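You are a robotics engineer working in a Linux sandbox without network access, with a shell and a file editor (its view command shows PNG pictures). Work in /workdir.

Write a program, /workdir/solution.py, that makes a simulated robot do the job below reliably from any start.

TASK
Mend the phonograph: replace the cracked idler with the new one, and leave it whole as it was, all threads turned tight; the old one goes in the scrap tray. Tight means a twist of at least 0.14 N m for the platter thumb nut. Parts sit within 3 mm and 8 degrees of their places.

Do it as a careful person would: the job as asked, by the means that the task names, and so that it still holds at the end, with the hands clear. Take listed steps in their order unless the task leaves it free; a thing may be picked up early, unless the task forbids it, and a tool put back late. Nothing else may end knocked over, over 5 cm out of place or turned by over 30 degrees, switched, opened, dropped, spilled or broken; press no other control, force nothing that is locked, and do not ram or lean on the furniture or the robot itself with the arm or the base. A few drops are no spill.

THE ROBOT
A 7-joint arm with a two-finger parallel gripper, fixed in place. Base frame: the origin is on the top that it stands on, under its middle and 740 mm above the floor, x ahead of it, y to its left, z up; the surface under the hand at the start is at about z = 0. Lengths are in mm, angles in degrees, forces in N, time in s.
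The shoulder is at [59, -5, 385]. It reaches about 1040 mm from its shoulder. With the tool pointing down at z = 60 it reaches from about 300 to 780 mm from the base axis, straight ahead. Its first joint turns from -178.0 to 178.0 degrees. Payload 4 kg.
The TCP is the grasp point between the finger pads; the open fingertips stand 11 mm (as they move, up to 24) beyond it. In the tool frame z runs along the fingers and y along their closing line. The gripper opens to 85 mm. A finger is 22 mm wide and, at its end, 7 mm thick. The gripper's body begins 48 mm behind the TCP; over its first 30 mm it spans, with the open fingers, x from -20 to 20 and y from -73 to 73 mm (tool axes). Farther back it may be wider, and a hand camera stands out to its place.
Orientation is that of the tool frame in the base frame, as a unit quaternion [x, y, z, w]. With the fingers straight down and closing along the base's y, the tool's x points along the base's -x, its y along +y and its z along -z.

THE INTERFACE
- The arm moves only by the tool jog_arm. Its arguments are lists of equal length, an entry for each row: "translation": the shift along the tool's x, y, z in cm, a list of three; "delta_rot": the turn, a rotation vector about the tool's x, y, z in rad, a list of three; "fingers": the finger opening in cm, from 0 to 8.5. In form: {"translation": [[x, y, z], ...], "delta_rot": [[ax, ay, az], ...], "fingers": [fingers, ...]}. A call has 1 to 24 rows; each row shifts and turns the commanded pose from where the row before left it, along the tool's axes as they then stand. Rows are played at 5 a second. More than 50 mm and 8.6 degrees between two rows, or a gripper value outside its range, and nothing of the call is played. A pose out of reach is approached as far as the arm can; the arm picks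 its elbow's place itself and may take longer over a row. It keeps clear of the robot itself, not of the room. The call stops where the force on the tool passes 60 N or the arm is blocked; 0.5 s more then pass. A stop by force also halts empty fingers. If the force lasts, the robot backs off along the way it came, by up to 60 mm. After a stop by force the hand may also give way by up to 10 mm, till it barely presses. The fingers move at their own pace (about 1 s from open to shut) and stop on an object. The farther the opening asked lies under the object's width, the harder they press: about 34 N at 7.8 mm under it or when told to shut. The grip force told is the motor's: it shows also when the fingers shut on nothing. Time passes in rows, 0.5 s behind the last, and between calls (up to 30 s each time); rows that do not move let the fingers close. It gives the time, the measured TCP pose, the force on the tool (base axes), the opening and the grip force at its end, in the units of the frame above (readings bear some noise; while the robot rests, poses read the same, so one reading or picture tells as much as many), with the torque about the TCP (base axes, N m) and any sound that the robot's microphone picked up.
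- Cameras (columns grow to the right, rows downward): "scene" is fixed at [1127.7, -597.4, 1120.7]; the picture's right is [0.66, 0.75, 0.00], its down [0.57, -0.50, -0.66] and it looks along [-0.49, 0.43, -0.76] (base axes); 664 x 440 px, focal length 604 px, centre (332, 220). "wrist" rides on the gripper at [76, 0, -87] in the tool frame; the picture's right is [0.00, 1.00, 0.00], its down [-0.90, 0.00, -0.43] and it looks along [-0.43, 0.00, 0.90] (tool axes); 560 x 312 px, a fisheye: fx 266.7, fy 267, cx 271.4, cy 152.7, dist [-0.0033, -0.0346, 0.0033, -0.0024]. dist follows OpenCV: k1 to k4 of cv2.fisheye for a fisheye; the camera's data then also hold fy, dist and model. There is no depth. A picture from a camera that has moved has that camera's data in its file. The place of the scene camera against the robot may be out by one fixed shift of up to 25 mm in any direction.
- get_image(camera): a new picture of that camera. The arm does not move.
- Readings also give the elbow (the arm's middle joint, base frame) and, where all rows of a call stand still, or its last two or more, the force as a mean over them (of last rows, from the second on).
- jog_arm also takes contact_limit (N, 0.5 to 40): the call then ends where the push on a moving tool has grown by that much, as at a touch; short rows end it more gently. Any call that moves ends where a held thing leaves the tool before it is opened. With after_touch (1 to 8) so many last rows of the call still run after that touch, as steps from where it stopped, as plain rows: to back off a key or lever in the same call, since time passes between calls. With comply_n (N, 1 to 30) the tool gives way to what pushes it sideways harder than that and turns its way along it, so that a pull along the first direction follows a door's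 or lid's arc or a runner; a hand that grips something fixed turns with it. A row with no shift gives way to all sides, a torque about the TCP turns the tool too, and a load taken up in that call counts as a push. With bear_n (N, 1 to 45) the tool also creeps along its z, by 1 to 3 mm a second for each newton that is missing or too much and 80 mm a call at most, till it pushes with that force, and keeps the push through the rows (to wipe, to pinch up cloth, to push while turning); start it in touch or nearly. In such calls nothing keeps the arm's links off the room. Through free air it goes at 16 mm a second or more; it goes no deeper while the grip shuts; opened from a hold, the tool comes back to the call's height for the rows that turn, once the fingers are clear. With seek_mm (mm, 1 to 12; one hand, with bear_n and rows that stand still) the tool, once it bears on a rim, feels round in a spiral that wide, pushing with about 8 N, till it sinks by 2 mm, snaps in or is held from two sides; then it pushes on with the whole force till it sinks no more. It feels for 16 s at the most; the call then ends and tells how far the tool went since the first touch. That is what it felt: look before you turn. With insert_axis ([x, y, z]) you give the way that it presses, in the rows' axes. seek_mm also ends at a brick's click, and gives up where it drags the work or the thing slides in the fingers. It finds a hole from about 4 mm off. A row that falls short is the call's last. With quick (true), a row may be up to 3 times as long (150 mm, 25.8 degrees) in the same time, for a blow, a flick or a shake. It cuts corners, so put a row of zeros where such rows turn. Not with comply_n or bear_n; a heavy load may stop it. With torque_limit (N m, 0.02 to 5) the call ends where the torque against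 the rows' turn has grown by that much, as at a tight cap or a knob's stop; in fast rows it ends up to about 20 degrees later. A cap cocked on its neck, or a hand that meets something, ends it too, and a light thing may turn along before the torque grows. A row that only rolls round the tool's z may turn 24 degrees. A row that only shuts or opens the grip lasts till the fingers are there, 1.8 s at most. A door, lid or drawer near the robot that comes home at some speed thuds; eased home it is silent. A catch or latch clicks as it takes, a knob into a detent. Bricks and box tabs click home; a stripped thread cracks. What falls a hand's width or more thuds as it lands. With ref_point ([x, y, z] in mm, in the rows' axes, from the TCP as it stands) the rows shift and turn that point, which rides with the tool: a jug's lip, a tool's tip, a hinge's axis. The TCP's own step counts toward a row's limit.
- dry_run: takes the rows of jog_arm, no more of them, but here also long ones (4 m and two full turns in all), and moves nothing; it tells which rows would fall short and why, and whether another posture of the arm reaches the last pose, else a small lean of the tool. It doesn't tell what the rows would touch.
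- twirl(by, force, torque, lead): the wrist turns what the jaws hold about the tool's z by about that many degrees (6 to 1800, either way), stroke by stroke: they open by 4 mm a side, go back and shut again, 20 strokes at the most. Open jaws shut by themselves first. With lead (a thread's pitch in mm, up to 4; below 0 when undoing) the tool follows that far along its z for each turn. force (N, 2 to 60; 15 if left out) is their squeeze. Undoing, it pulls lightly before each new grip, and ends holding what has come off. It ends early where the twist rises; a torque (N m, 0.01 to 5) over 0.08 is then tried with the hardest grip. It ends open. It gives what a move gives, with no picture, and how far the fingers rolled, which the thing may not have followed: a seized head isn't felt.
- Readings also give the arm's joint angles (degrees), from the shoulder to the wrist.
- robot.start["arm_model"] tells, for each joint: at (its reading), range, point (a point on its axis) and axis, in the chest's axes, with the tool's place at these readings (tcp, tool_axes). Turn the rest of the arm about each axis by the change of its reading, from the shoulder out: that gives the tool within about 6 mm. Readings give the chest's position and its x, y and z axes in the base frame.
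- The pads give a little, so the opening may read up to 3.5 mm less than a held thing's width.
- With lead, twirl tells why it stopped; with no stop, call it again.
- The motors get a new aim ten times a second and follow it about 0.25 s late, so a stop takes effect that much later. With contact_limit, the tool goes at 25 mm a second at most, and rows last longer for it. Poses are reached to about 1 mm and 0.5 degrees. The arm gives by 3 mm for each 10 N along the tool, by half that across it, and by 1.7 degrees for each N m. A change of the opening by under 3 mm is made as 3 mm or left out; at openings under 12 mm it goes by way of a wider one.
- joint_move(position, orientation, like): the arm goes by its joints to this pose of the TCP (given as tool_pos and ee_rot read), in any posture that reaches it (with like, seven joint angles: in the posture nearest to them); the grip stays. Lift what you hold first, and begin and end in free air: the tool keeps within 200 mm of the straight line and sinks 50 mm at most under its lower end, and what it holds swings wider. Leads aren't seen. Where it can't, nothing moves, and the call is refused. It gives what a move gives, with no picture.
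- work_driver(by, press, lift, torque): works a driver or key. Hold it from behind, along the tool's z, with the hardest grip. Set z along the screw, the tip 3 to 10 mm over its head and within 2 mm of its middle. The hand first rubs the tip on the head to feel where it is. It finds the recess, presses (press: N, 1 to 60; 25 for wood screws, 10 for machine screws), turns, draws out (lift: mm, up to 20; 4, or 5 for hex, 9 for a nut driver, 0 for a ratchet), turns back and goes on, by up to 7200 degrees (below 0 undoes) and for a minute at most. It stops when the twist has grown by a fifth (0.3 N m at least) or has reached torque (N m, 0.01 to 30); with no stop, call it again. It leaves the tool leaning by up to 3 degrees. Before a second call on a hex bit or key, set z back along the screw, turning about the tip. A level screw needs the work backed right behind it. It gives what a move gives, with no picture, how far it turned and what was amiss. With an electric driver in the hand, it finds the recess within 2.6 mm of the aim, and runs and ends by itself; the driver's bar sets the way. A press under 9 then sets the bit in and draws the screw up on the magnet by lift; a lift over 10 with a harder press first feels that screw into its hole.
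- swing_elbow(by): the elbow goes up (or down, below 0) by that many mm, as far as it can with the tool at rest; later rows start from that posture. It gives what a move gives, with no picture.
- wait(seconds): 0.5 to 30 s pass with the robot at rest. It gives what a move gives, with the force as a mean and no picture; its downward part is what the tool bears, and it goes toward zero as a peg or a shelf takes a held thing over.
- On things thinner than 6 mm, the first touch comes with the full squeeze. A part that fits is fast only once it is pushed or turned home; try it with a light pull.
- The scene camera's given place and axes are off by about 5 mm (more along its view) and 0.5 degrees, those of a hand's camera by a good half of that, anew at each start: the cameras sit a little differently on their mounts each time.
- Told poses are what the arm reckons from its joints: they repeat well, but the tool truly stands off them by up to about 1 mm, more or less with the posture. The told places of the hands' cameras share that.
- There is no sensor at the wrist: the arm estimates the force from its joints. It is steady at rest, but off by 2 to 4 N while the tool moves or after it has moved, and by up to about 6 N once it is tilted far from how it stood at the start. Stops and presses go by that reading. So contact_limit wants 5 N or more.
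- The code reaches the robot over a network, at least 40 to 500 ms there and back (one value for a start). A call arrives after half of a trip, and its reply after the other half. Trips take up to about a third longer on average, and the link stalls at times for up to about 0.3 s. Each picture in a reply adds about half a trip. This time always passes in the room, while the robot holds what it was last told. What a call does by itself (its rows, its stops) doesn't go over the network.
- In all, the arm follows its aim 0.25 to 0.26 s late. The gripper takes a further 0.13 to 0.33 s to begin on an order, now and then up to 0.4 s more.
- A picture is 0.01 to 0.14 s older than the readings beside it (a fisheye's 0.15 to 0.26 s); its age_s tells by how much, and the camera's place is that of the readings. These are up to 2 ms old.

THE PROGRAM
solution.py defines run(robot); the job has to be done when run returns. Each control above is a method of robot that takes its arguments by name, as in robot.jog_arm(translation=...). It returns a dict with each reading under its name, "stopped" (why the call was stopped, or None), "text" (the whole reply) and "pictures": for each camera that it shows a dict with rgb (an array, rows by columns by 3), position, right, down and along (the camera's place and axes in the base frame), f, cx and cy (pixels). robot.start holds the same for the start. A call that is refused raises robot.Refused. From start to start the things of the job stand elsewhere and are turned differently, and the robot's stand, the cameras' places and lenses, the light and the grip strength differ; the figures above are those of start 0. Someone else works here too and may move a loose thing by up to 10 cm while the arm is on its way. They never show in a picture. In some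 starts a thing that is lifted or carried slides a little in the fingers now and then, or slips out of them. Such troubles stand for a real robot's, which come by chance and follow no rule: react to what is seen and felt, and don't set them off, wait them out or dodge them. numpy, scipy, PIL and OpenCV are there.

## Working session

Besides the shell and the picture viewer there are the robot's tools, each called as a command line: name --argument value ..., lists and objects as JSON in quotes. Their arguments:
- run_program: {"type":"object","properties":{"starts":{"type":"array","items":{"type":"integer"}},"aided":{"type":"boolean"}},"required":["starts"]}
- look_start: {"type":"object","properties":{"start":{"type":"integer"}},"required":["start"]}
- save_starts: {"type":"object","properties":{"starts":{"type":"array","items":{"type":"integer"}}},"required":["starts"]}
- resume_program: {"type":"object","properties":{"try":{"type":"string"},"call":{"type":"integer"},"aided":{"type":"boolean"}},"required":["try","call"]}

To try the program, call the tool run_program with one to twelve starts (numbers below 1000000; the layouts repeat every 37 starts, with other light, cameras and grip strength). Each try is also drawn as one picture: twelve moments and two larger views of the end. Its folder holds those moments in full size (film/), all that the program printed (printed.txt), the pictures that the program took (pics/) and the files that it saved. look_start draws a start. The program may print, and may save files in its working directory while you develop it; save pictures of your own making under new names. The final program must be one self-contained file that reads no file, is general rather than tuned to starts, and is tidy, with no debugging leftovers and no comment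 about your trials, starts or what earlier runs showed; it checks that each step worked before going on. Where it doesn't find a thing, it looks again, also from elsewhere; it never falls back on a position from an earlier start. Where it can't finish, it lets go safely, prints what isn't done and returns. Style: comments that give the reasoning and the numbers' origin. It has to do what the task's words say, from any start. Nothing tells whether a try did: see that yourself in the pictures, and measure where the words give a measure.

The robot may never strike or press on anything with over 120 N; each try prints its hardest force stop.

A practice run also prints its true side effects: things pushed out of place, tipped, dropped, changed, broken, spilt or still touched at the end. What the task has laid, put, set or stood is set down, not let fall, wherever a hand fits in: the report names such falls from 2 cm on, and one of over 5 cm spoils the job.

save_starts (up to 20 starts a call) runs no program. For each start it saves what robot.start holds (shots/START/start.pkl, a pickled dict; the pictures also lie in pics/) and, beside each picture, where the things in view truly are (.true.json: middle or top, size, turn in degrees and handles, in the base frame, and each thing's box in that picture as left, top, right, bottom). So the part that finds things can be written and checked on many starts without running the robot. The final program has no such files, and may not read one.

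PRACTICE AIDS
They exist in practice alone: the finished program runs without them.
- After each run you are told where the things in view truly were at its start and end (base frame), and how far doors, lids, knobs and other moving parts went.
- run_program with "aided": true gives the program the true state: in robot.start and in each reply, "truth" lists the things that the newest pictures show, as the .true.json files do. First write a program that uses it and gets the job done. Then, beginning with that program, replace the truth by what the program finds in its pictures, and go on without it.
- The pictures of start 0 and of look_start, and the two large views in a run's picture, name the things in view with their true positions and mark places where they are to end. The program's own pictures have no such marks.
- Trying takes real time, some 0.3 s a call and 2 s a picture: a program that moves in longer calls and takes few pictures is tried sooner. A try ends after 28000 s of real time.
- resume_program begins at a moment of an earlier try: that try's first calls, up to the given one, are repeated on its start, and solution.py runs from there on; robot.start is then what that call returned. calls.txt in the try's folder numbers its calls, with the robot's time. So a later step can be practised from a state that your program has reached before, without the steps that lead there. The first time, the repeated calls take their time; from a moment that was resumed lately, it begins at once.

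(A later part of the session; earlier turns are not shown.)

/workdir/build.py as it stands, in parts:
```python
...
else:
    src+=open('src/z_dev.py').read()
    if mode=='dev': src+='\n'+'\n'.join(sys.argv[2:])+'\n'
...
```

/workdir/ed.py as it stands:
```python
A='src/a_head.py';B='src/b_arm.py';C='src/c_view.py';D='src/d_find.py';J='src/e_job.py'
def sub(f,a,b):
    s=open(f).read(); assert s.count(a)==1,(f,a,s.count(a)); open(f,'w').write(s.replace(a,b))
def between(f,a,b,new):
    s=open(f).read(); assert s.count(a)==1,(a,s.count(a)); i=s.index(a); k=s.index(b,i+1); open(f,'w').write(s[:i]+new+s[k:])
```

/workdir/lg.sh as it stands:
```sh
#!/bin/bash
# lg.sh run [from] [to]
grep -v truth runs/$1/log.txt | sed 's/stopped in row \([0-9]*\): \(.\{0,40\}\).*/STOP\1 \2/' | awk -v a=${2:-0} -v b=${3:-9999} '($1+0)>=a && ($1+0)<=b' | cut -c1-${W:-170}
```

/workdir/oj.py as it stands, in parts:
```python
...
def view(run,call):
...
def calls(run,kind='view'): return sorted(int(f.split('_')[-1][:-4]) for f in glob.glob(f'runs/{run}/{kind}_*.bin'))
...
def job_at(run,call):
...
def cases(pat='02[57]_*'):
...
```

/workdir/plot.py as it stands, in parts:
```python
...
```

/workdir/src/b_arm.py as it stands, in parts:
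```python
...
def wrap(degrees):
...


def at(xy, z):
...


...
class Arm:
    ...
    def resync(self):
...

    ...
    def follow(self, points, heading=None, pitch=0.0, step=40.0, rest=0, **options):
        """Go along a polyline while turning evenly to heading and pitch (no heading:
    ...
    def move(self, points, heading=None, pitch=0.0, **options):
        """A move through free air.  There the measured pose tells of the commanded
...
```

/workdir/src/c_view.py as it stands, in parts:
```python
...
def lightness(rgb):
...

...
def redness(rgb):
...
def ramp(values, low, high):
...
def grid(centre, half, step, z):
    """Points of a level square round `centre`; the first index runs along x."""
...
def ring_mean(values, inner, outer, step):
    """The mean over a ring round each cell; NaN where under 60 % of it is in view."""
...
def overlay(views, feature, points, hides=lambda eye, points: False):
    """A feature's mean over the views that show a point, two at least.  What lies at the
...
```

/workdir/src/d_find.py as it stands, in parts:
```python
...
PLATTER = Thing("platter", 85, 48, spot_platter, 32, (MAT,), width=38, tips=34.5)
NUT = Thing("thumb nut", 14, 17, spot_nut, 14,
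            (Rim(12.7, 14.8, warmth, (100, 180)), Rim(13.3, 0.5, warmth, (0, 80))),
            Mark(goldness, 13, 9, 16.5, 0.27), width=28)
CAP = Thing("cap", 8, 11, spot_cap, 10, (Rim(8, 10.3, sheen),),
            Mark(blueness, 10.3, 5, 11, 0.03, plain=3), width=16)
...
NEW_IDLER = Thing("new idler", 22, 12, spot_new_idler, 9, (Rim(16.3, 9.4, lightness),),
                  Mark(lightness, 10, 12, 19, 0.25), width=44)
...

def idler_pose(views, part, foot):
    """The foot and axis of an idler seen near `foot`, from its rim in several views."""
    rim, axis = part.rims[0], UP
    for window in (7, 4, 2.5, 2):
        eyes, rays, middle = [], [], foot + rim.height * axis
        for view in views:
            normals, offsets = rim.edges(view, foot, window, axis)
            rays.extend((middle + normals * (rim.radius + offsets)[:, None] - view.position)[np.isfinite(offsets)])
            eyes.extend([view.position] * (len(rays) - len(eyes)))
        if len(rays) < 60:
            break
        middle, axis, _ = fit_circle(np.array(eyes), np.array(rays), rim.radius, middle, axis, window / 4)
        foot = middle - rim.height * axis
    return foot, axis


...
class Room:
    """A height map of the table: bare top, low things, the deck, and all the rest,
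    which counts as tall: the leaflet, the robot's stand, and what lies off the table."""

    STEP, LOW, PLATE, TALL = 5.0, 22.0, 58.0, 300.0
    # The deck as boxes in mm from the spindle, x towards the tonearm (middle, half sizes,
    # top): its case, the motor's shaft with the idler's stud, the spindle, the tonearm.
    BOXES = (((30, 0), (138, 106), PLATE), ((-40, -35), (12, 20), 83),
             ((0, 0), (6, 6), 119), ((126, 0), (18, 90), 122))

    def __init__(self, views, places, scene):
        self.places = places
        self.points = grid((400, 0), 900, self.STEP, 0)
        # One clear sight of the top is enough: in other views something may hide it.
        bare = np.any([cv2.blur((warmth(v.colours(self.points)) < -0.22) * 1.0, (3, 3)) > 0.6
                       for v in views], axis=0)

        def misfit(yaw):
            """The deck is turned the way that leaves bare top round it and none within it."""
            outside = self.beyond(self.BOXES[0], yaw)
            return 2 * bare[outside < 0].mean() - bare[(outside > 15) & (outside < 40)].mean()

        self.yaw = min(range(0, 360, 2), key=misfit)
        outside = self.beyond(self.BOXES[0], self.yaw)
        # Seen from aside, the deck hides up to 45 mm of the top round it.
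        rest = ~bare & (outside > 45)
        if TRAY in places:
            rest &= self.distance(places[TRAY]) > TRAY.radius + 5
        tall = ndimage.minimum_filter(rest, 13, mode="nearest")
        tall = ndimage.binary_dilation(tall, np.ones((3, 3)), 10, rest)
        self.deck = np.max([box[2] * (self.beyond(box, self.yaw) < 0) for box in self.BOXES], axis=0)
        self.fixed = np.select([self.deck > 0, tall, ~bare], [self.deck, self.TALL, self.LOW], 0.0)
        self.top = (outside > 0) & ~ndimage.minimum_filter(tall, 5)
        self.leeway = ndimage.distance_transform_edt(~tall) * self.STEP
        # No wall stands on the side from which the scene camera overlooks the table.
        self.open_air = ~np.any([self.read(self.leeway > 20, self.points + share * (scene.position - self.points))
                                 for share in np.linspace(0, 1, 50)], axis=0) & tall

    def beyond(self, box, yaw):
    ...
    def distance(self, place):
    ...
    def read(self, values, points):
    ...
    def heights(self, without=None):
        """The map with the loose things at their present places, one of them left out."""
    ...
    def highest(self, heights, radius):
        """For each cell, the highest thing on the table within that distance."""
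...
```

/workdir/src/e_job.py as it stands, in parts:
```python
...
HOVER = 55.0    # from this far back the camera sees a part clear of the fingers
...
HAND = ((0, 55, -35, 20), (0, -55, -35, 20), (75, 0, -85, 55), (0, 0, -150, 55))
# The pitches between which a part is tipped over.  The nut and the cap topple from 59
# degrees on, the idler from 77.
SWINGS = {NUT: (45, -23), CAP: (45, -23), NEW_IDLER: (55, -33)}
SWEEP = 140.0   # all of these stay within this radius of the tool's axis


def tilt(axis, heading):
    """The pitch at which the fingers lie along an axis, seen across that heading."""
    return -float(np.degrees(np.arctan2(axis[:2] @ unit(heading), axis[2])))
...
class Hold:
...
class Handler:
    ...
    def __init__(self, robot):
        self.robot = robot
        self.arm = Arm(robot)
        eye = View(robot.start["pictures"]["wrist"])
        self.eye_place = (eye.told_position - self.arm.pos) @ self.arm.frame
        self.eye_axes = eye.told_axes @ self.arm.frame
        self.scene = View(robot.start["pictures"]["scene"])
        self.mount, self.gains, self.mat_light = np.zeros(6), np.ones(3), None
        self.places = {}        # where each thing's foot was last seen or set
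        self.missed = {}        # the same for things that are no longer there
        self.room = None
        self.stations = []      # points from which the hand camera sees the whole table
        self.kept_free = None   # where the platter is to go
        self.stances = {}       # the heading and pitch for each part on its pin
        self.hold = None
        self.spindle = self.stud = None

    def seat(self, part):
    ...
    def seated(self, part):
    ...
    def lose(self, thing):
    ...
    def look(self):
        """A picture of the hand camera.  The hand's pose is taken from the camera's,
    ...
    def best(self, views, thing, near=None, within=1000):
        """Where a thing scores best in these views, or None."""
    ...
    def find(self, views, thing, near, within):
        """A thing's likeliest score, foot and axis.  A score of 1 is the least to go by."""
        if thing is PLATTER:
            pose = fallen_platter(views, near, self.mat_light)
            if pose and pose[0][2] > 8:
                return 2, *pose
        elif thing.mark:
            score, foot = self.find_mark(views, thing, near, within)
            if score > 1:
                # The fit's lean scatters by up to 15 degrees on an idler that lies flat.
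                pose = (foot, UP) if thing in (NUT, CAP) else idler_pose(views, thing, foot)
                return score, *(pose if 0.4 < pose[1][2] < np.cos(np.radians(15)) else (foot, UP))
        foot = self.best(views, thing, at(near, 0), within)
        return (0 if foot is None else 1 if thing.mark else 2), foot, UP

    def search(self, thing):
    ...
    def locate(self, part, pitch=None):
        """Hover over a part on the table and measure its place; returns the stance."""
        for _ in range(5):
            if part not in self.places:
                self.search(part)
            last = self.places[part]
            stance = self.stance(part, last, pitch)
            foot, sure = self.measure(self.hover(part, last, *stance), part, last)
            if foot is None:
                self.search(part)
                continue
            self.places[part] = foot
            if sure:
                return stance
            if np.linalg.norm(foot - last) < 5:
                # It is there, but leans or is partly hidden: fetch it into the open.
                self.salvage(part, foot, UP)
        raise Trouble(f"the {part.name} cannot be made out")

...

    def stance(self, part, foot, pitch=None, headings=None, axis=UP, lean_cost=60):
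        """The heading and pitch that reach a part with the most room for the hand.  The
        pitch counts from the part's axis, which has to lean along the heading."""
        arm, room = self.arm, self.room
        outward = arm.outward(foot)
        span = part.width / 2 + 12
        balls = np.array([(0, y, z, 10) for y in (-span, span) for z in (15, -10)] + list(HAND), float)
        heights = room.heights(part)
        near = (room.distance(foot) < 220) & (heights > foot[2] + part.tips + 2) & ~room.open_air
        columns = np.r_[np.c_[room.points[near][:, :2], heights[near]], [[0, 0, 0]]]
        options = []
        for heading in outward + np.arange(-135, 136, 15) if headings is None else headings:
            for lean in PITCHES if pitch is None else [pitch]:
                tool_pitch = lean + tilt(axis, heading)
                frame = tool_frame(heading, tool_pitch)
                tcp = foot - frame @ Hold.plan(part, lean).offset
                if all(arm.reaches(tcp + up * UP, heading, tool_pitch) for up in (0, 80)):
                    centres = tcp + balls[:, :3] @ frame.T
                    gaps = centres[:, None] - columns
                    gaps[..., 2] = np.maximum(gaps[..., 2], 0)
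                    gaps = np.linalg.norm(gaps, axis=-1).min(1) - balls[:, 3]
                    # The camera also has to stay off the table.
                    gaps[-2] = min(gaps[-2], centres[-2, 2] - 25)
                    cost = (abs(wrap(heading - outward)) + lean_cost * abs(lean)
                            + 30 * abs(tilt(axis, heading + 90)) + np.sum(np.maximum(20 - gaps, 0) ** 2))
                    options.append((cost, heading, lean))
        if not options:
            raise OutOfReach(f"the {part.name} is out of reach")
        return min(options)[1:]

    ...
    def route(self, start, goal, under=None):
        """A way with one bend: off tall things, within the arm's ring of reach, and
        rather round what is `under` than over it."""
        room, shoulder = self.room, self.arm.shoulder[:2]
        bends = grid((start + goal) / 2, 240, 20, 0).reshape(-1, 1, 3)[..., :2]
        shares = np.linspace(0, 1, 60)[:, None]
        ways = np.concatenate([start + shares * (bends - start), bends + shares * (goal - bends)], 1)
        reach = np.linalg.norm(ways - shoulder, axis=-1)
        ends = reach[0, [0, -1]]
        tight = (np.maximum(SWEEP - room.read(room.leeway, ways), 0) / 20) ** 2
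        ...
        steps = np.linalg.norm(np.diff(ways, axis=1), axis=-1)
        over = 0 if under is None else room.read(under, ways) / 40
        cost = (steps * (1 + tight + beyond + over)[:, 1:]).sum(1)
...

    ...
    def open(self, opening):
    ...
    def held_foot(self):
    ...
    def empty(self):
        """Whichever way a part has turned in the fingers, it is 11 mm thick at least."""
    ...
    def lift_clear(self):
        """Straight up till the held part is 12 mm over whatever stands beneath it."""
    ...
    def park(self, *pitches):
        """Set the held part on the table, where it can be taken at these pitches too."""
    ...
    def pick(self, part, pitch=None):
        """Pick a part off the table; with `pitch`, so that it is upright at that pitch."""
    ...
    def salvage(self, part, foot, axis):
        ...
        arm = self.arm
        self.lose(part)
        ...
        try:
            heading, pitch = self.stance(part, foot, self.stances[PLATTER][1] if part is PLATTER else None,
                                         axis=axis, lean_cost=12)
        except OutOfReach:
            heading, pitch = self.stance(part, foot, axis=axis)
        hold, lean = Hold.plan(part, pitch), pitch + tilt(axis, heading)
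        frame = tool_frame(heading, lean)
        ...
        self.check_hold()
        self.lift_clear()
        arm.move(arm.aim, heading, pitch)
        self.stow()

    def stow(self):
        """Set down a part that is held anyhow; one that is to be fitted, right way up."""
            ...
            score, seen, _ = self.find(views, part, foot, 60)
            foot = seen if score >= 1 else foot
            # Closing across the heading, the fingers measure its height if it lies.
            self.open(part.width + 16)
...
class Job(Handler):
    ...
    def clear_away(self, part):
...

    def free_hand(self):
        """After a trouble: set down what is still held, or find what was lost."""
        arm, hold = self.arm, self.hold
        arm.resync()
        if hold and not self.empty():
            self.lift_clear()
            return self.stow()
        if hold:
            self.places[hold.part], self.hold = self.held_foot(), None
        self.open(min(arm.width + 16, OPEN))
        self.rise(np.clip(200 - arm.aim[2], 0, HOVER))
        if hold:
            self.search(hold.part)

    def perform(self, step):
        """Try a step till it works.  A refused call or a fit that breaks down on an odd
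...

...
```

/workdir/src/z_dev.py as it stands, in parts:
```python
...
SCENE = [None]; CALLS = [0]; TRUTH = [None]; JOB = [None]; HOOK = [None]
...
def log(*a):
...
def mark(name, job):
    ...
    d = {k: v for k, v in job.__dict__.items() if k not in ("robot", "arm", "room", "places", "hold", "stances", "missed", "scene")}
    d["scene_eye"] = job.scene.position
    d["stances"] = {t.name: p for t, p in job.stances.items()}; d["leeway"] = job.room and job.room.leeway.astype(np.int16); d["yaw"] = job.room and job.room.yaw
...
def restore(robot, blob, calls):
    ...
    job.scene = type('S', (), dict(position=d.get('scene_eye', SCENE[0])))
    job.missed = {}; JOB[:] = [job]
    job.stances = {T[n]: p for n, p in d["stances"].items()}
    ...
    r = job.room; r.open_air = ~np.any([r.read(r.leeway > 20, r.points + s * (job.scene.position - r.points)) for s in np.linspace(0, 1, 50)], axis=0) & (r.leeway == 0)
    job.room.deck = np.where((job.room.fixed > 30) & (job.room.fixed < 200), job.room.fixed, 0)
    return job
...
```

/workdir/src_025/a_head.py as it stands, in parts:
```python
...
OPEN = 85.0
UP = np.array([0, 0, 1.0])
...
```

View /workdir/v/lk2.png

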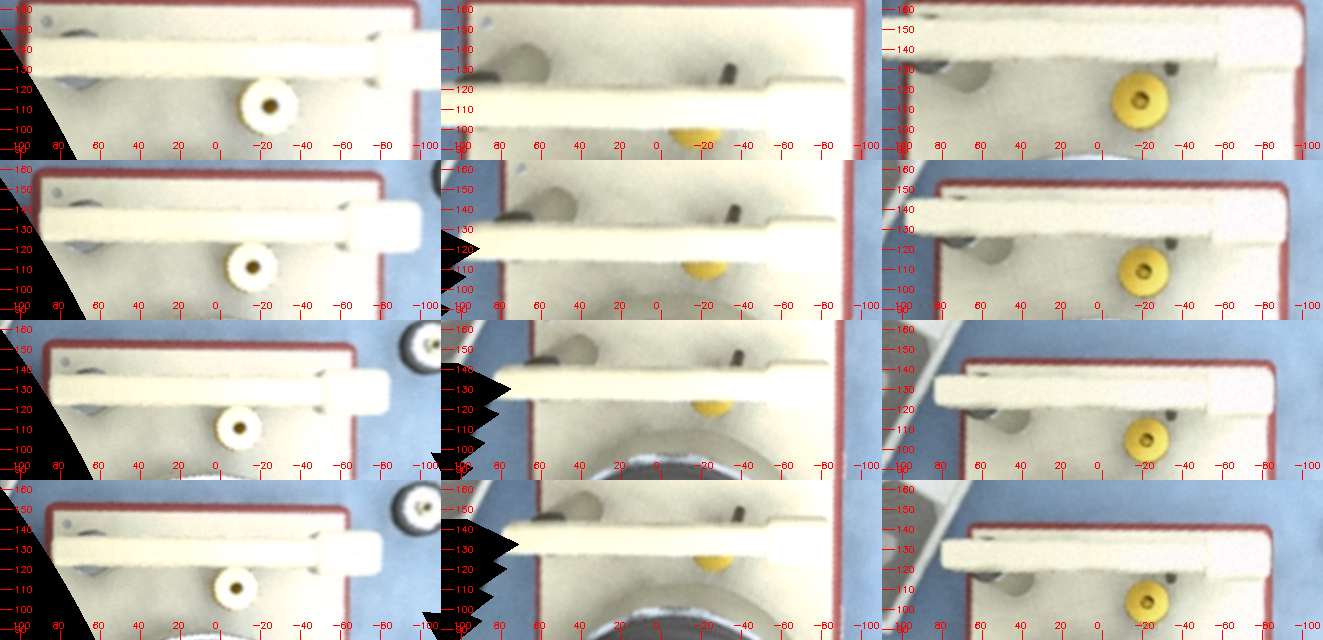

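```bash
cd /workdir && cat > ty1.py <<'EOF'
from oj import *
import oj
oj.SCENE[0]=np.array([1100,-500,900.])
cs=[('036_start15',280,np.array([538,285,19.]),30),('036_start19',265,np.array([431,291,23.]),60)]
cs+=[(r,k,c,t) for r,k,p,c,t,near in cases() if p is NEW_IDLER]
ims=[]
for r,k,c,t in cs:
    try: job=job_at(r,k)
    except Exception as e: print(r,'skip',e); continue
    vs=[view(r,j) for j in calls(r) if k-9<=j<=k+1][-5:]
    near=np.mean([v.position for v in vs],0); room=job.room; job.places.pop(NEW_IDLER,None)
    out=[]
    for z in (15,25,70):
        pts=grid(near,250,2.5,z)
        black=overlay(vs,lambda rgb: ramp(job.mat_light-lightness(rgb),0.2,0.6),pts,room.hides)
        sc=np.nan_to_num(ring_mean(black,0,23,2.5)-2*ring_mean(black,30,40,2.5))
        sc*=room.read(room.top if z<50 else room.deck>0,pts)
        d=np.linalg.norm(pts[...,:2]-c[:2],axis=-1)
        i=np.unravel_index((sc*(d<20)).argmax(),sc.shape); j=np.unravel_index((sc*(d>40)).argmax(),sc.shape)
        out.append('%.2f e%.0f/%.2f@%d,%d'%(sc[i],d[i],sc[j],*pts[j][:2]))
        if z==25: ims.append((np.nan_to_num(black,nan=0.3)*255).astype(np.uint8)[::-1,::-1])
    print(r,k,c,t,*out,sep=' | ')
mont([cv2.cvtColor(i,cv2.COLOR_GRAY2BGR) for i in ims],6,'v/ty1.png')
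EOF
python ty1.py
```

```text
036_start15 | 280 | [538. 285.  19.] | 30 | 0.11 e2/0.26@673,520 | 0.10 e2/0.28@665,517 | 0.00 e369/0.03@323,190
036_start19 | 265 | [431. 291.  23.] | 60 | 0.47 e7/0.25@450,382 | 0.46 e4/0.27@450,377 | 0.00 e387/0.04@317,140
025_start20 | 307 | [676. 134.  20.] | 126 | 0.54 e2/0.08@608,137 | 0.51 e1/0.07@610,137 | 0.00 e372/0.04@570,17
025_start36 | 205 | [ 443. -195.    6.] | 0 | 0.04 e3/0.06@652,-144 | 0.03 e8/0.05@644,-142 | 0.00 e332/0.04@309,-117
025_start9 | 296 | [439. 360.   6.] | 180 | 0.03 e8/0.02@447,520 | 0.03 e1/0.02@445,510 | 0.00 e384/0.02@225,257
027_start1 | 324 | [460. 241.  64.] | 0 | 0.00 e356/0.03@366,453 | 0.00 e356/0.03@366,448 | 0.11 e2/0.06@366,320
027_start1 | 365 | [ 367. -165.   22.] | 90 | 0.29 e3/0.17@361,50 | 0.27 e2/0.35@378,45 | 0.00 e340/0.01@358,68
027_start10 | 344 | [693. -26.  64.] | 0 | 0.00 e376/0.26@527,-123 | 0.00 e376/0.27@529,-118 | 0.08 e3/0.06@784,-33
027_start10 | 384 | [552. -31.  50.] | 37 | 0.00 e358/0.07@528,-115 | 0.03 e11/0.08@531,-113 | 0.00 e358/0.08@783,-35
027_start13 | 326 | [407.  20.  64.] | 0 | 0.00 e357/0.37@285,-216 | 0.00 e357/0.34@288,-203 | 0.12 e2/0.11@583,-48
027_start13 | 367 | [ 213. -296.    6.] | 180 | 0.16 e3/0.24@342,-100 | 0.13 e2/0.24@342,-107 | 0.00 e327/0.06@412,-52
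027_start17 | 257 | [ 322. -126.   64.] | 0 | 0.00 e352/0.31@601,-185 | 0.00 e352/0.27@601,-185 | 0.07 e3/0.04@511,-48
027_start20 | 326 | [493.  69.  64.] | 0 | 0.00 e347/0.36@738,225 | 0.00 e347/0.46@738,217 | 0.07 e1/0.06@403,45
027_start21 | 317 | [456. 100.  64.] | 0 | 0.00 e357/0.19@550,-106 | 0.00 e357/0.18@545,-99 | 0.09 e2/0.05@388,53
027_start24 | 310 | [524. -62.  64.] | 0 | 0.00 e347/0.09@596,180 | 0.00 e347/0.14@588,167 | 0.02 e0/0.04@493,117
027_start26 | 321 | [ 277. -348.   64.] | 0 | 0.00 e349/0.05@262,-483 | 0.00 e349/0.05@260,-480 | 0.03 e2/0.02@232,-278
027_start28 | 325 | [386.  72.  64.] | 0 | 0.00 e351/0.01@347,145 | 0.00 e351/0.01@347,143 | 0.09 e2/0.05@527,-59
027_start28 | 365 | [371. 209.   6.] | 180 | 0.12 e3/0.18@90,89 | 0.09 e7/0.22@90,96 | 0.00 e370/0.14@375,26
027_start3 | 202 | [454. -44.  64.] | 0 | 0.00 e345/0.00@353,-163 | 0.00 e345/0.00@478,171 | 0.06 e2/0.04@343,-16
027_start3 | 241 | [757. 157.   6.] | 180 | 0.16 e5/0.11@752,32 | 0.14 e10/0.11@750,29 | 0.00 e471/0.07@412,122
027_start30 | 314 | [ 344. -126.   71.] | 27 | 0.00 e345/0.03@130,40 | 0.00 e345/0.14@135,48 | 0.17 e2/0.04@517,-149
027_start33 | 307 | [ 342. -206.   64.] | 0 | 0.00 e352/0.19@189,-251 | 0.00 e352/0.20@194,-249 | 0.11 e1/0.07@534,-184
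027_start33 | 346 | [ 119. -295.   38.] | 0 | 0.06 e7/0.37@291,-200 | 0.09 e5/0.38@286,-202 | 0.00 e383/0.05@336,-165
```

View /workdir/v/ty1.png

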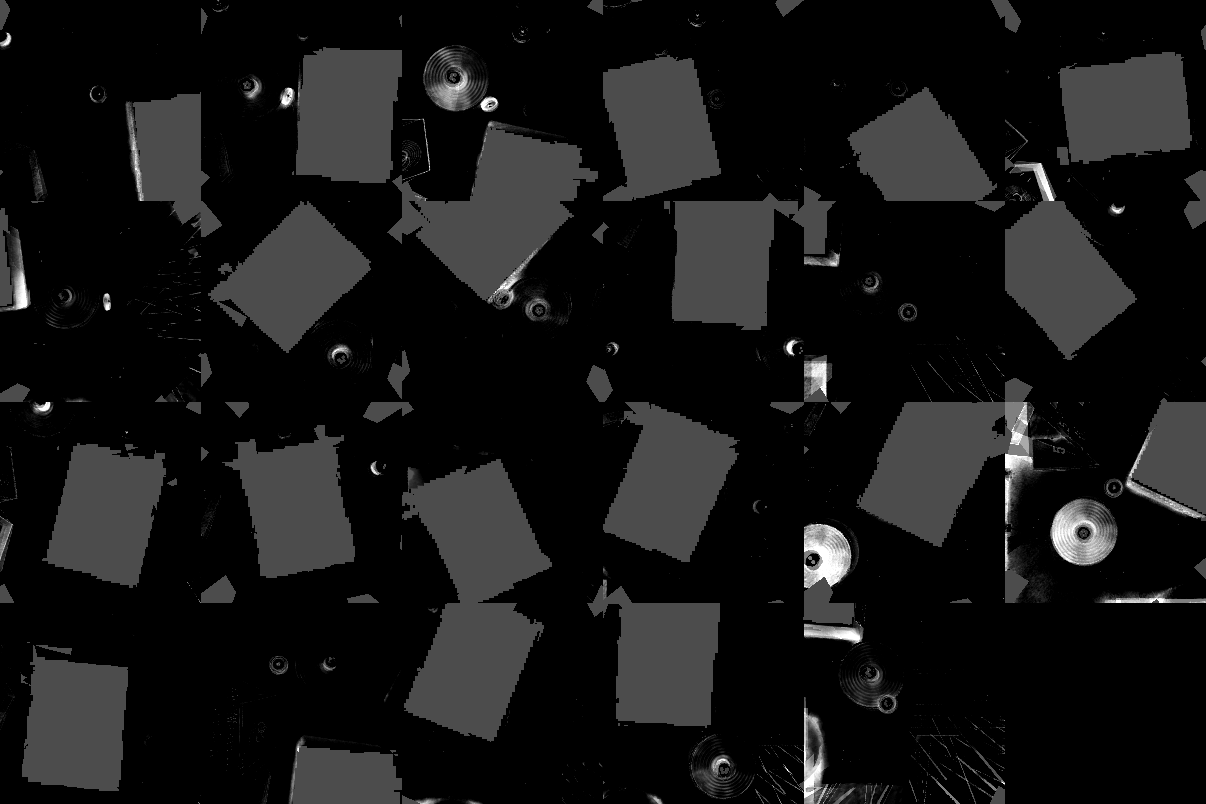

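```bash
cd /workdir && cp -r src src_036 && cat > /tmp/e1.py <<'EOF'
import sys; sys.path.insert(0,'/workdir')
from ed import *
sub(D,"((126, 0), (18, 90), 122))","((130, 0), (12, 86), 122))")
sub(D,'''def idler_pose(views, part, foot):''','''def idler_on_edge(views, room, near, mat_light):
    """The foot of the new idler if it stands on its tyre or leans steeply, or None.  It is
    then a patch blacker than the mat that scores 0.27 at least, as does the platter's hub."""
    points = grid(near, 350, 2.5, 20)
    black = overlay(views, lambda rgb: ramp(mat_light - lightness(rgb), 0.2, 0.6) * (redness(rgb) < 0.2),
                    points, room.hides)
    score = np.nan_to_num(ring_mean(black, 0, 23, 2.5) - 2 * ring_mean(black, 30, 40, 2.5))
    score *= room.read((room.leeway > 10) & (room.highest(room.heights(), 25) != PLATTER.height), points)
    return at(points.reshape(-1, 3)[score.argmax()], 0) if score.max() > 0.2 else None


def idler_pose(views, part, foot):''')
sub(J,'''# The pitches between which a part is tipped over.  The nut and the cap topple from 59
# degrees on, the idler from 77.
SWINGS = {NUT: (45, -23), CAP: (45, -23), NEW_IDLER: (55, -33)}
SWEEP = 140.0   # all of these stay within this radius of the tool's axis
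''','''SWEEP = 140.0   # all of these stay within this radius of the tool's axis
# The pitches between which a part is tipped over.  The cap topples from 59 degrees on,
# the nut from 70, the idler from 77.
SWINGS = {CAP: (45, -23), NUT: (55, -33), NEW_IDLER: (55, -33)}
''')
sub(J,'''        self.hold = None
        self.spindle = self.stud = None
''','''        self.tried = []         # stances that have missed a fallen part
        self.hold = None
        self.spindle = self.stud = None
''')
sub(J,'''        foot = self.best(views, thing, at(near, 0), within)
        return (0 if foot is None else 1 if thing.mark else 2), foot, UP
''','''            # On its side it shows by its colour alone, which counts only near where it fell.
            near, within = self.missed.get(thing, near), min(within, 170)
        foot = self.best(views, thing, at(near, 0), within)
        if foot is None and thing is NEW_IDLER:
            foot = idler_on_edge(views, self.room, near, self.mat_light)
        return (0 if foot is None else 1 if thing.mark else 2), foot, UP
''')
sub(J,"axis=UP, lean_cost=60):","axis=UP, lean_cost=60, shunned=()):")
sub(J,'''                            + 30 * abs(tilt(axis, heading + 90)) + np.sum(np.maximum(20 - gaps, 0) ** 2))
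''','''                            + 30 * abs(tilt(axis, heading + 90)) + np.sum(np.maximum(20 - gaps, 0) ** 2)
                            + 600 * sum(abs(wrap(heading - h)) < 40 and abs(lean - p) < 8 for h, p in shunned))
''')
sub(J,"over = 0 if under is None else room.read(under, ways) / 40","over = 0 if under is None else room.read(1.5 * (under > 0) + under / 40, ways)")
between(J,'''        try:
            heading, pitch = self.stance(part, foot, self.stances[PLATTER][1]''','''        hold, lean = Hold.plan''','''        planned = self.stances[PLATTER][1] if part is PLATTER and len(self.tried) < 2 else None
        try:
            heading, pitch = self.stance(part, foot, planned, axis=axis, lean_cost=12, shunned=self.tried)
        except OutOfReach:
            heading, pitch = self.stance(part, foot, axis=axis, shunned=self.tried)
        self.tried.append((heading, pitch))
''')
sub(J,'''        self.lift_clear()
        arm.move(arm.aim, heading, pitch)
''','''        self.lift_clear()
        self.tried = []
        arm.move(arm.aim, heading, pitch)
''')
sub(J,'''            foot = seen if score >= 1 else foot
''','''            self.missed[part] = foot = seen if score >= 1 else foot
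''')
sub(J,'''                self.places[part] = foot
                return
            if width < 6''','''                self.places[part] = foot
                if self.seated(PLATTER) and np.linalg.norm(foot - self.kept_free) < PLATTER.radius + 45:
                    self.pick(part)
                    self.park()
                return
            if width < 6''')
between(J,'''    def free_hand(self):''','''    def perform(self, step):''','''    def free_hand(self):
        """After a trouble: set down what is still held, or note where it was lost."""
        arm, hold = self.arm, self.hold
        arm.resync()
        if hold and not self.empty():
            self.lift_clear()
            return self.stow()
        if hold:
            self.places[hold.part], self.hold = self.held_foot(), None
            self.lose(hold.part)
        self.open(min(arm.width + 16, OPEN))
        arm.follow(arm.aim + np.clip(200 - arm.aim[2], 0, HOVER) * UP)

''')
sub('src/z_dev.py',"job.missed = {};","job.missed = {T[n]: p for n, p in d.get('lost', {}).items()}; job.tried = d.get('tried', []);")
sub('src/z_dev.py','''    d["scene_eye"] = job.scene.position''','''    d["scene_eye"] = job.scene.position; d["lost"] = {t.name: p for t, p in job.missed.items()}''')
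EOF
python /tmp/e1.py && python build.py dev && cat > ty2.py <<'EOF'
from oj import *
import oj
oj.SCENE[0]=np.array([1100,-500,900.])
cs=[('036_start15',280,np.array([538,285,19.]),30),('036_start19',265,np.array([431,291,23.]),60)]
cs+=[(r,k,c,t) for r,k,p,c,t,near in cases() if p is NEW_IDLER]
for r,k,c,t in cs:
    job=job_at(r,k)
    vs=[view(r,j) for j in calls(r) if k-9<=j<=k+1][-5:]
    near=np.mean([v.position for v in vs],0); job.places.pop(NEW_IDLER,None)
    f=idler_on_edge(vs,job.room,near,job.mat_light)
    if f is not None or t%180: print(r,c,t,f)
EOF
python ty2.py; cat exp.py | head -20
```

```text
036_start15 [538. 285.  19.] 30 None
036_start19 [431. 291.  23.] 60 [427.90261474 290.41409269   0.        ]
025_start20 [676. 134.  20.] 126 [678.11876344 135.25407691   0.        ]
025_start9 [439. 360.   6.] 180 [ 87.86424774 117.87627963   0.        ]
027_start1 [460. 241.  64.] 0 [121.8771111   73.15143497   0.        ]
027_start1 [ 367. -165.   22.] 90 [ 366.11751931 -161.84546457    0.        ]
027_start10 [552. -31.  50.] 37 None
027_start13 [407.  20.  64.] 0 [ 68.00226482 218.78013941   0.        ]
027_start30 [ 344. -126.   71.] 27 [120.07184549  60.96808876   0.        ]
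def experiment(job):
    job.open(OPEN); p=at(job.stud,230); job.travel(p,job.arm.outward(p)+job.arm.wrist_roll())
    vs=job.look_round(p); job.lose(CAP); log(job.find(vs,CAP,p,368))
    p=at(job.stud,170); vs=job.look_round(p); log(job.find(vs,CAP,p,100))
```

```bash
cd /workdir && cat > /tmp/e1.py <<'EOF'
import sys; sys.path.insert(0,'/workdir')
from ed import *
sub(D,"room.read((room.leeway > 10) & (room.highest","room.read(room.top & (room.leeway > 10) & (room.highest")
sub(D,'''        self.top = (outside > 0) & ~ndimage.minimum_filter(tall, 5)
''','''        # Where things are looked for: the top round the deck, but for the robot's dark foot.
        self.top = (outside > 0) & ~ndimage.minimum_filter(tall, 5) & (self.distance(np.zeros(2)) > 250)
''')
sub('src/z_dev.py',"    job.room.deck = np.where","    r.top &= r.distance(np.zeros(2)) > 250\n    job.room.deck = np.where")
EOF
python /tmp/e1.py && python ty2.py
cat > exp.py <<'EOF'
def experiment(job):
    r=job.room; old=r.deck.copy(); r.deck = np.max([box[2] * (r.beyond(box, r.yaw) < 0) for box in r.BOXES], axis=0); r.fixed=np.where(old>0,r.deck,r.fixed)
    part=job.hold.part; job.arm.fingers=job.arm.width; job.arm.reply["grip_width"]=0
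    try: job.free_hand()
    except Trouble as e: log("TROUBLE",e)
    job.perform(lambda: job.clear_away(part)); job.look()
EOF
ls runs/036_start22/state* runs/036_start19/state* runs/036_start23/state* runs/036_start16/state*| tr '\n' ' '; python build.py resume 036_start22 97 exp.py
```

```text
036_start15 [538. 285.  19.] 30 None
036_start19 [431. 291.  23.] 60 [427.90261474 290.41409269   0.        ]
025_start20 [676. 134.  20.] 126 [678.11876344 135.25407691   0.        ]
027_start1 [ 367. -165.   22.] 90 [ 366.11751931 -161.84546457    0.        ]
027_start10 [552. -31.  50.] 37 None
027_start30 [ 344. -126.   71.] 27 None
runs/036_start16/state_0.bin runs/036_start16/state_257.bin runs/036_start16/state_282.bin runs/036_start16/state_35.bin runs/036_start16/state_444.bin runs/036_start16/state_486.bin runs/036_start16/state_493.bin runs/036_start16/state_495.bin runs/036_start16/state_497.bin runs/036_start16/state_499.bin runs/036_start16/state_501.bin runs/036_start16/state_503.bin runs/036_start16/state_505.bin runs/036_start16/state_507.bin runs/036_start16/state_97.bin runs/036_start19/state_0.bin runs/036_start19/state_102.bin runs/036_start19/state_110.bin runs/036_start19/state_140.bin runs/036_start19/state_145.bin runs/036_start19/state_163.bin runs/036_start19/state_173.bin runs/036_start19/state_198.bin runs/036_start19/state_240.bin runs/036_start19/state_249.bin runs/036_start19/state_290.bin runs/036_start19/state_331.bin runs/036_start19/state_35.bin runs/036_start19/state_372.bin runs/036_start19/state_413.bin runs/036_start19/state_454.bin runs/036_start19/state_495.bin runs/036_start19/state_536.bin runs/036_start22/state_0.bin runs/036_start22/state_130.bin runs/036_start22/state_163.bin runs/036_start22/state_196.bin runs/036_start22/state_229.bin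 runs/036_start22/state_262.bin runs/036_start22/state_295.bin runs/036_start22/state_328.bin runs/036_start22/state_35.bin runs/036_start22/state_97.bin runs/036_start23/state_0.bin runs/036_start23/state_102.bin runs/036_start23/state_111.bin runs/036_start23/state_132.bin runs/036_start23/state_135.bin runs/036_start23/state_145.bin runs/036_start23/state_155.bin runs/036_start23/state_165.bin runs/036_start23/state_175.bin runs/036_start23/state_185.bin runs/036_start23/state_35.bin 
```

resume_program --try "036_start22" --call 97 --aided true

```text
start 22: the program ran to its end; ended at 413 s after 98 calls; force stops 0; side effects: none; picture: runs/037_start22/film.png
truly, at the start (base frame, mm): phonograph deck middle [487.0, 1.0, 61.0], turned 30.0 degrees; new idler middle [708.0, -86.0, 6.0], turned -33.0 degrees; phonograph platter middle [461.0, -14.0, 87.0], turned 30.0 degrees; platter thumb nut middle [461.0, -14.0, 120.0], turned 30.0 degrees; scrap tray top [860.0, -100.0, 4.0], turned -12.0 degrees; phonograph leaflet middle [654.0, 304.0, 133.0], turned 3.0 degrees
truly, at the end (base frame, mm): phonograph deck middle [487.0, 1.0, 61.0], turned 30.0 degrees; new idler middle [708.0, -86.0, 6.0], turned -33.0 degrees; phonograph platter middle [461.0, -14.0, 87.0], turned 30.0 degrees; platter thumb nut middle [686.0, -180.0, 9.0], turned -73.0 degrees; scrap tray top [860.0, -100.0, 4.0], turned -12.0 degrees; scrap tray middle [860.0, -100.0, 11.0], turned -12.0 degrees
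```

```bash
cd /workdir && W=170 ./lg.sh 037_start22 | grep -v "best\|marks"; tail -1 runs/037_start22/log.txt | cut -c1-300; python build.py resume 036_start19 249 exp.py
```

```text
123 found thumb nut 3.23 [564.5, 22.7, 58.0] [0.0, 0.0, 1.0]
128 salvage thumb nut [564.5, 22.7, 58.0] [0.0, 0.0, 1.0] 30.0 25 25.0 short -0.21 27.6
130 turning place [680.0, -190.0, 0.0] -90.0 18.82
133 lower thumb nut [680.09, -190.49, 6.85] [-0.6, 2.0, 1.7] 27.6 STOP10 the force on the tool changed by as much
145 probe 5.36 [684.75, -180.0, 0.0] 27.9
147 hole 1.19
151 tip over [0.11, 0.87, 0.6] 27.9 [13.2, 101.3, 70.0, 15.7, -21.4, 92.3, -112.1]
154 tipped [0.19, 0.17, 0.63] 27.9 [-23.0, 80.4, 27.2, 46.0, -61.0, 78.0, -50.1]
167 probe 2.93 [686.0, -180.5, 0.0] 16.8
173 tip over [-0.04, -0.33, 0.2] 27.6 [12.2, 101.8, 71.6, 13.3, -22.6, 93.7, -112.2]
176 tipped [0.03, -0.38, -0.07] 27.6 [-22.3, 81.0, 28.9, 45.3, -62.7, 78.9, -50.4]
189 probe 3.19 [687.25, -181.0, 0.0] 27.3
191 hole 0.03
194 measure thumb nut [685.83, -180.1, 0.0] 0.98 last [687.25, -181.0, 0.0] tcp [687.6, -180.5, 80.4] [-3.5, 68.6, 32.8, 56.4, -34.6, 63.1, 17.9]
195    truth [(['new', 'idler'], [708.0, -86.0, 6.0], 0), (['phonograph', 'platter'], [461.0, -14.0, 87.0], 0), (['thumb', 'nut'], [686.0, -180.0, 9.0], 0), (['scrap', 'tray'], [860.0, -100.0, 4.0], None), (['scrap', 'tray'], [860.0, -100.0, 11.0], 0)]
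```

resume_program --try "036_start19" --call 249 --aided true

```text
start 19: the program ran to its end; ended at 619 s after 66 calls; force stops 0; side effects: none; picture: runs/038_start19/film.png
truly, at the start (base frame, mm): phonograph deck middle [385.0, 160.0, 61.0], turned -2.0 degrees; new idler middle [594.0, 343.0, 6.0], turned 85.0 degrees; phonograph platter middle [355.0, 161.0, 87.0], turned -2.0 degrees; platter thumb nut middle [355.0, 161.0, 120.0], turned -2.0 degrees; scrap tray top [677.0, 471.0, 4.0], turned 37.0 degrees; phonograph leaflet middle [289.0, 521.0, 133.0], turned 40.0 degrees
truly, at the end (base frame, mm): phonograph deck middle [385.0, 160.0, 61.0], turned -2.0 degrees; new idler middle [632.0, 176.0, 6.0], turned -122.0 degrees; phonograph platter middle [456.0, 382.0, 24.0], turned 44.0 degrees; idler cap middle [397.0, 291.0, 6.0], turned -159.0 degrees; platter thumb nut middle [600.0, 251.0, 9.0], turned -71.0 degrees; cracked idler middle [680.0, 472.0, 10.0], turned 55.0 degrees; scrap tray top [677.0, 472.0, 4.0], turned 37.0 degrees; scrap tray middle [677.0, 472.0, 11.0], turned 37.0 degrees
```

```bash
cd /workdir && W=170 ./lg.sh 038_start19 | grep -v "best\|marks"; tail -1 runs/038_start19/log.txt | cut -c1-300; python build.py resume 036_start23 111 exp.py
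```

```text
286 found new idler 1 [426.48, 289.69, 0.0] [0.0, 0.0, 1.0]
292 salvage new idler [426.48, 289.69, 0.0] [0.0, 0.0, 1.0] 45.0 0 0.0 short 24.3 42.1
294 turning place [630.0, 195.0, 0.0] -90.0 15.36
297 lower new idler [629.33, 195.04, 23.9] [-0.4, 0.4, 0.9] 42.1 STOP3 the force on the tool changed by as much
309 probe 3.76 [633.25, 176.25, 0.0] 44.1
311 idler height [631.96, 176.39, -0.01] [-0.0, 0.04, 1.0]
314 measure new idler [632.64, 176.06, 0.0] 1.0 last [633.25, 176.25, 0.0] tcp [633.3, 176.4, 78.9] [5.3, 62.7, -24.3, 71.2, 27.8, 51.6, -17.9]
315    truth [(['new', 'idler'], [632.0, 176.0, 6.0], 0), (['phonograph', 'platter'], [456.0, 382.0, 24.0], 0), (['thumb', 'nut'], [600.0, 251.0, 9.0], 0), (['cracked', 'idler'], [680.0, 472.0, 10.0], 0), (['scrap', 'tray'], [677.0, 472.0, 4.0], None), (['scrap', 'tray'], [677.0, 472.0, 11.0], 0)]
```

resume_program --try "036_start23" --call 111 --aided true

```text
start 23: the program ran to its end; ended at 432 s after 78 calls; force stops 0; side effects: none; picture: runs/039_start23/film.png
truly, at the start (base frame, mm): phonograph deck middle [363.0, 285.0, 61.0], turned 64.0 degrees; new idler middle [439.0, 541.0, 6.0], turned 44.0 degrees; phonograph platter middle [350.0, 258.0, 87.0], turned 64.0 degrees; platter thumb nut middle [350.0, 258.0, 120.0], turned 64.0 degrees; scrap tray top [600.0, 539.0, 4.0], turned 59.0 degrees
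truly, at the end (base frame, mm): phonograph deck middle [363.0, 285.0, 61.0], turned 64.0 degrees; new idler middle [439.0, 541.0, 6.0], turned 44.0 degrees; phonograph platter middle [137.0, 302.0, 24.0], turned 52.0 degrees; idler cap middle [379.0, 207.0, 81.0], turned 64.0 degrees; platter thumb nut middle [474.0, 459.0, 9.0], turned 10.0 degrees; cracked idler middle [379.0, 207.0, 69.0], turned 64.0 degrees; scrap tray top [600.0, 539.0, 4.0], turned 59.0 degrees; phonograph leaflet middle [194.0, 582.0, 133.0], turned 36.0 degrees
Trouble: the platter slipped out of the fingers
Trouble: a move fell short: stopped in row 13: the held thing left the tool; the commanded pose is now the measured one
```

```bash
cd /workdir && W=170 ./lg.sh 039_start23 | grep -v "best\|marks"; tail -1 runs/039_start23/log.txt | cut -c1-300
```

```text
126 fallen platter [197.66, 275.56, 108.52] [0.19, 0.41, 0.89] 0.3 15
137 fallen platter [205.58, 263.04, 66.46] [-0.43, 0.07, 0.9] 0.91 24
137 found platter 2 [219.29, 260.85, 37.63] [-0.43, 0.07, 0.9]
143 salvage platter [219.29, 260.85, 37.63] [-0.43, 0.07, 0.9] -60.0 0 25.51 short 27.57 0.0
143 TROUBLE the platter slipped out of the fingers
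143 == trouble t= 333.1
159 fallen platter [203.95, 264.81, 66.55] [-0.43, 0.06, 0.9] 0.82 24
159 found platter 2 [217.62, 262.75, 37.69] [-0.43, 0.06, 0.9]
164 salvage platter [217.62, 262.75, 37.69] [-0.43, 0.06, 0.9] 105.0 0 -25.41 short 0.72 37.9
167 STOPPED jog_arm STOP13 the held thing left the tool; the comman
167 TROUBLE a move fell short: STOP13 the held thing left the tool; the comman
167 == trouble t= 381.7
183 fallen platter [139.04, 303.9, 33.43] [0.0, -0.0, 1.0] 0.74 24
183 found platter 2 [136.0, 305.0, 0.0] [0.0, 0.0, 1.0]
188 measure platter [137.17, 302.85, 0.0] 0.89 last [136.0, 305.0, 0.0] tcp [136.5, 305.3, 112.1] [71.5, 35.8, -6.2, 131.3, 17.4, 13.8, -107.7]
189    truth [(['new', 'idler'], [439.0, 541.0, 6.0], 0), (['phonograph', 'platter'], [137.0, 302.0, 24.0], 0), (['thumb', 'nut'], [474.0, 459.0, 9.0], 0), (['scrap', 'tray'], [600.0, 539.0, 4.0], None)]
```

```bash
cd /workdir && sed -n 1,200p runs/039_start23/trace.txt | awk '$1>=127' | cut -c1-175 | sed 's/ m=.*//' | head -50
```

```text
127 jog_arm t=298.4 p=[352.0, 240.6, 380.4] j=[57.3, 11.5, 21.8, 99.2, -4.2, 70.3, -139.2] e=[111.0, 69.0, 797.1] f=[0.0, -0.1, 0.4]
128 jog_arm t=299.8 p=[352.0, 240.5, 380.2] j=[57.3, 11.5, 21.8, 99.2, -4.2, 70.3, -139.2] e=[111.0, 69.0, 797.1] f=[0.1, 0.0, 0.4]
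130 jog_arm t=303.6 p=[352.3, 240.5, 380.0] j=[48.2, 11.5, 11.0, 98.7, -2.4, 70.4, -69.1] e=[121.0, 60.0, 797.2] f=[1.4, -0.7, 0.6]
132 jog_arm t=307.3 p=[351.9, 240.8, 379.6] j=[39.8, 11.2, 0.5, 98.9, 0.0, 69.7, 0.3] e=[126.0, 48.0, 797.9] f=[1.4, -0.9, 0.4]
134 jog_arm t=311.0 p=[351.9, 240.5, 379.7] j=[31.0, 11.7, -9.9, 98.5, 1.9, 69.9, 70.0] e=[135.0, 39.0, 797.0] f=[0.7, 0.5, -1.4]
136 jog_arm t=314.7 p=[352.0, 240.3, 379.4] j=[24.4, 12.5, -18.2, 98.1, 4.1, 70.2, 139.6] e=[143.9, 32.1, 795.8] f=[0.2, 0.0, 0.4]
138 jog_arm t=317.3 p=[352.0, 240.4, 379.5] j=[24.5, 12.5, -18.2, 98.1, 4.1, 70.2, 139.6] e=[142.7, 32.1, 795.9] f=[0.1, 0.0, 0.3]
139 jog_arm t=323.4 p=[191.1, 259.5, 165.2] j=[96.3, 27.8, 11.3, 140.2, 57.9, 21.1, -123.1] e=[43.9, 196.8, 756.1] f=[-0.3, 1.6, 1.1]
140 jog_arm t=326.0 p=[172.0, 262.0, 138.8] j=[102.4, 34.6, 10.7, 140.7, 70.0, 20.6, -163.9] e=[13.9, 236.1, 730.1] f=[-0.7, -0.1, 0.9]
142 jog_arm t=331.1 p=[182.8, 262.0, 114.0] j=[113.7, 42.8, 29.8, 141.7, 84.0, 5.8, -176.1] e=[-50.0, 266.0, 692.0] f=[-1.5, -0.4, -0.6]
143 jog_arm t=333.1 p=[182.8, 262.0, 114.0] j=[113.7, 42.8, 29.8, 141.6, 84.0, 5.8, -176.1] e=[-50.0, 266.0, 692.0] f=[-1.4, -0.4, -0.6]
145 jog_arm t=335.5 p=[182.8, 262.0, 114.0] j=[113.7, 42.8, 29.8, 141.6, 84.0, 5.8, -176.1] e=[-50.0, 266.0, 692.0] f=[-1.4, -0.4, -0.7]
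146 jog_arm t=336.8 p=[182.8, 262.1, 132.4] j=[107.1, 36.8, 20.5, 141.2, 71.6, 14.0, -162.9] e=[-9.0, 244.9, 719.9] f=[0.9, 1.0, -0.1]
147 jog_arm t=338.8 p=[183.3, 261.7, 200.3] j=[83.8, 22.5, -10.1, 137.6, 55.7, 36.2, -145.1] e=[83.2, 159.0, 774.1] f=[0.6, -0.6, -0.3]
148 jog_arm t=341.1 p=[182.8, 262.1, 200.6] j=[83.9, 22.5, -10.1, 137.6, 55.6, 36.3, -145.1] e=[81.8, 158.0, 774.0] f=[1.4, -0.5, -0.3]
149 jog_arm t=343.4 p=[230.0, 295.0, 229.7] j=[29.5, 25.0, -39.8, 119.8, 23.3, 43.0, -90.1] e=[215.0, 79.9, 768.0] f=[1.4, -1.2, 1.3]
150 jog_arm t=346.7 p=[230.0, 294.7, 230.2] j=[45.1, 20.6, -18.7, 120.6, 10.1, 39.9, -154.5] e=[166.8, 100.2, 779.0] f=[2.4, -0.6, 0.0]
152 jog_arm t=350.5 p=[229.3, 294.9, 230.2] j=[31.1, 24.3, -37.6, 119.9, 21.7, 42.5, -94.6] e=[209.1, 81.9, 770.1] f=[0.0, 0.8, 0.8]
154 jog_arm t=354.3 p=[230.3, 294.9, 229.5] j=[18.4, 31.9, -58.0, 119.7, 37.1, 48.4, -38.6] e=[269.0, 61.1, 745.0] f=[-0.6, 0.8, 0.6]
156 jog_arm t=358.0 p=[229.8, 294.8, 230.4] j=[11.0, 43.6, -75.8, 119.4, 50.6, 59.7, 19.0] e=[343.0, 44.1, 694.0] f=[0.2, -0.2, -0.3]
158 jog_arm t=361.5 p=[229.9, 295.0, 230.1] j=[9.6, 57.1, -89.7, 119.2, 60.5, 74.3, 79.2] e=[406.9, 46.9, 618.9] f=[-0.5, 0.8, 1.1]
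160 jog_arm t=364.0 p=[230.0, 295.0, 230.1] j=[9.6, 57.1, -89.7, 119.2, 60.5, 74.3, 79.2] e=[406.9, 46.9, 618.9] f=[-0.7, 0.9, 1.1]
161 jog_arm t=367.1 p=[171.7, 276.3, 138.9] j=[53.4, 55.3, -59.4, 130.5, 74.9, 72.2, -3.8] e=[271.0, 270.0, 628.9] f=[0.5, 1.3, 0.0]
163 jog_arm t=372.4 p=[194.3, 269.2, 89.5] j=[52.8, 61.8, -52.6, 132.2, 85.5, 69.8, -8.5] e=[289.2, 288.0, 588.1] f=[0.3, 1.3, 0.3]
164 jog_arm t=374.2 p=[194.0, 269.5, 90.0] j=[52.8, 61.7, -52.7, 132.2, 85.4, 69.8, -8.4] e=[289.1, 288.0, 589.0] f=[0.1, -0.4, 0.8]
165 jog_arm t=376.5 p=[193.9, 269.2, 119.9] j=[50.5, 57.5, -56.9, 132.1, 80.2, 70.9, -4.2] e=[290.0, 267.0, 614.9] f=[0.3, 0.5, -3.8]
166 jog_arm t=378.1 p=[194.4, 270.1, 120.7] j=[19.5, 58.4, -67.8, 132.1, 77.4, 53.5, 22.9] e=[398.0, 109.0, 611.0] f=[0.8, 0.3, -3.6]
167 jog_arm t=381.7 p=[127.8, 279.3, 103.9] j=[40.1, 50.5, -52.2, 135.4, 80.0, 38.4, -86.1] e=[310.9, 201.2, 656.0] f=[1.2, -0.6, 1.1]
169 jog_arm t=384.0 p=[127.8, 279.1, 104.0] j=[40.1, 50.5, -52.2, 135.5, 80.0, 38.4, -86.0] e=[310.9, 201.2, 656.0] f=[1.3, -0.5, 1.1]
170 jog_arm t=385.2 p=[127.3, 279.0, 159.4] j=[33.6, 42.9, -61.9, 133.5, 63.0, 42.5, -72.0] e=[300.0, 149.0, 697.0] f=[1.3, 0.4, 0.7]
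171 jog_arm t=386.4 p=[127.6, 278.8, 200.6] j=[27.2, 39.0, -70.8, 130.9, 53.1, 48.3, -63.8] e=[296.0, 111.0, 716.1] f=[2.9, 0.8, -1.7]
172 jog_arm t=388.7 p=[127.4, 278.9, 200.0] j=[27.3, 39.2, -70.7, 130.9, 53.1, 48.3, -63.8] e=[295.9, 111.0, 715.0] f=[2.7, -0.3, -1.6]
173 jog_arm t=390.9 p=[229.9, 295.2, 229.9] j=[12.2, 40.3, -71.5, 119.4, 47.3, 56.3, -55.2] e=[324.1, 47.0, 710.2] f=[0.1, 0.8, 0.2]
174 jog_arm t=395.7 p=[230.0, 295.0, 229.4] j=[34.7, 23.2, -32.5, 120.1, 18.6, 41.5, -163.2] e=[196.9, 87.0, 772.9] f=[0.7, -0.6, 0.6]
176 jog_arm t=399.5 p=[229.8, 295.2, 229.9] j=[22.3, 28.8, -51.1, 119.6, 31.5, 46.0, -104.7] e=[246.0, 67.9, 756.0] f=[2.0, -0.6, 1.4]
178 jog_arm t=403.2 p=[229.9, 294.9, 229.8] j=[12.7, 39.7, -70.8, 119.6, 47.1, 55.8, -49.5] e=[320.1, 48.0, 713.1] f=[0.5, -0.9, 1.0]
180 jog_arm t=406.9 p=[230.3, 295.0, 229.8] j=[9.7, 53.5, -86.1, 119.2, 58.3, 70.4, 10.2] e=[390.9, 45.1, 640.0] f=[0.5, 0.3, 0.3]
182 jog_arm t=410.4 p=[229.9, 294.6, 229.0] j=[10.7, 66.0, -97.9, 119.5, 65.3, 84.7, 73.3] e=[438.0, 59.0, 561.0] f=[1.8, 0.4, -0.4]
184 jog_arm t=413.1 p=[229.9, 294.6, 229.0] j=[10.7, 66.0, -97.9, 119.5, 65.3, 84.7, 73.3] e=[438.0, 59.0, 561.0] f=[1.6, 0.5, -0.3]
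185 jog_arm t=414.8 p=[229.5, 295.1, 379.9] j=[8.0, 54.3, -111.7, 103.3, 49.8, 98.8, 82.3] e=[397.2, 33.1, 635.1] f=[1.0, -0.4, 0.7]
186 joint_move t=424.5 p=[230.0, 294.6, 380.0] j=[47.8, 7.0, -13.4, 104.4, 1.6, 68.9, -91.3] e=[97.0, 33.0, 803.1] f=[0.3, -1.3, 0.2]
187 jog_arm t=430.3 p=[136.5, 305.3, 112.1] j=[71.5, 35.8, -6.2, 131.3, 17.4, 13.8, -107.7] e=[143.2, 230.8, 727.1] f=[0.6, 0.6, 0.6]
```

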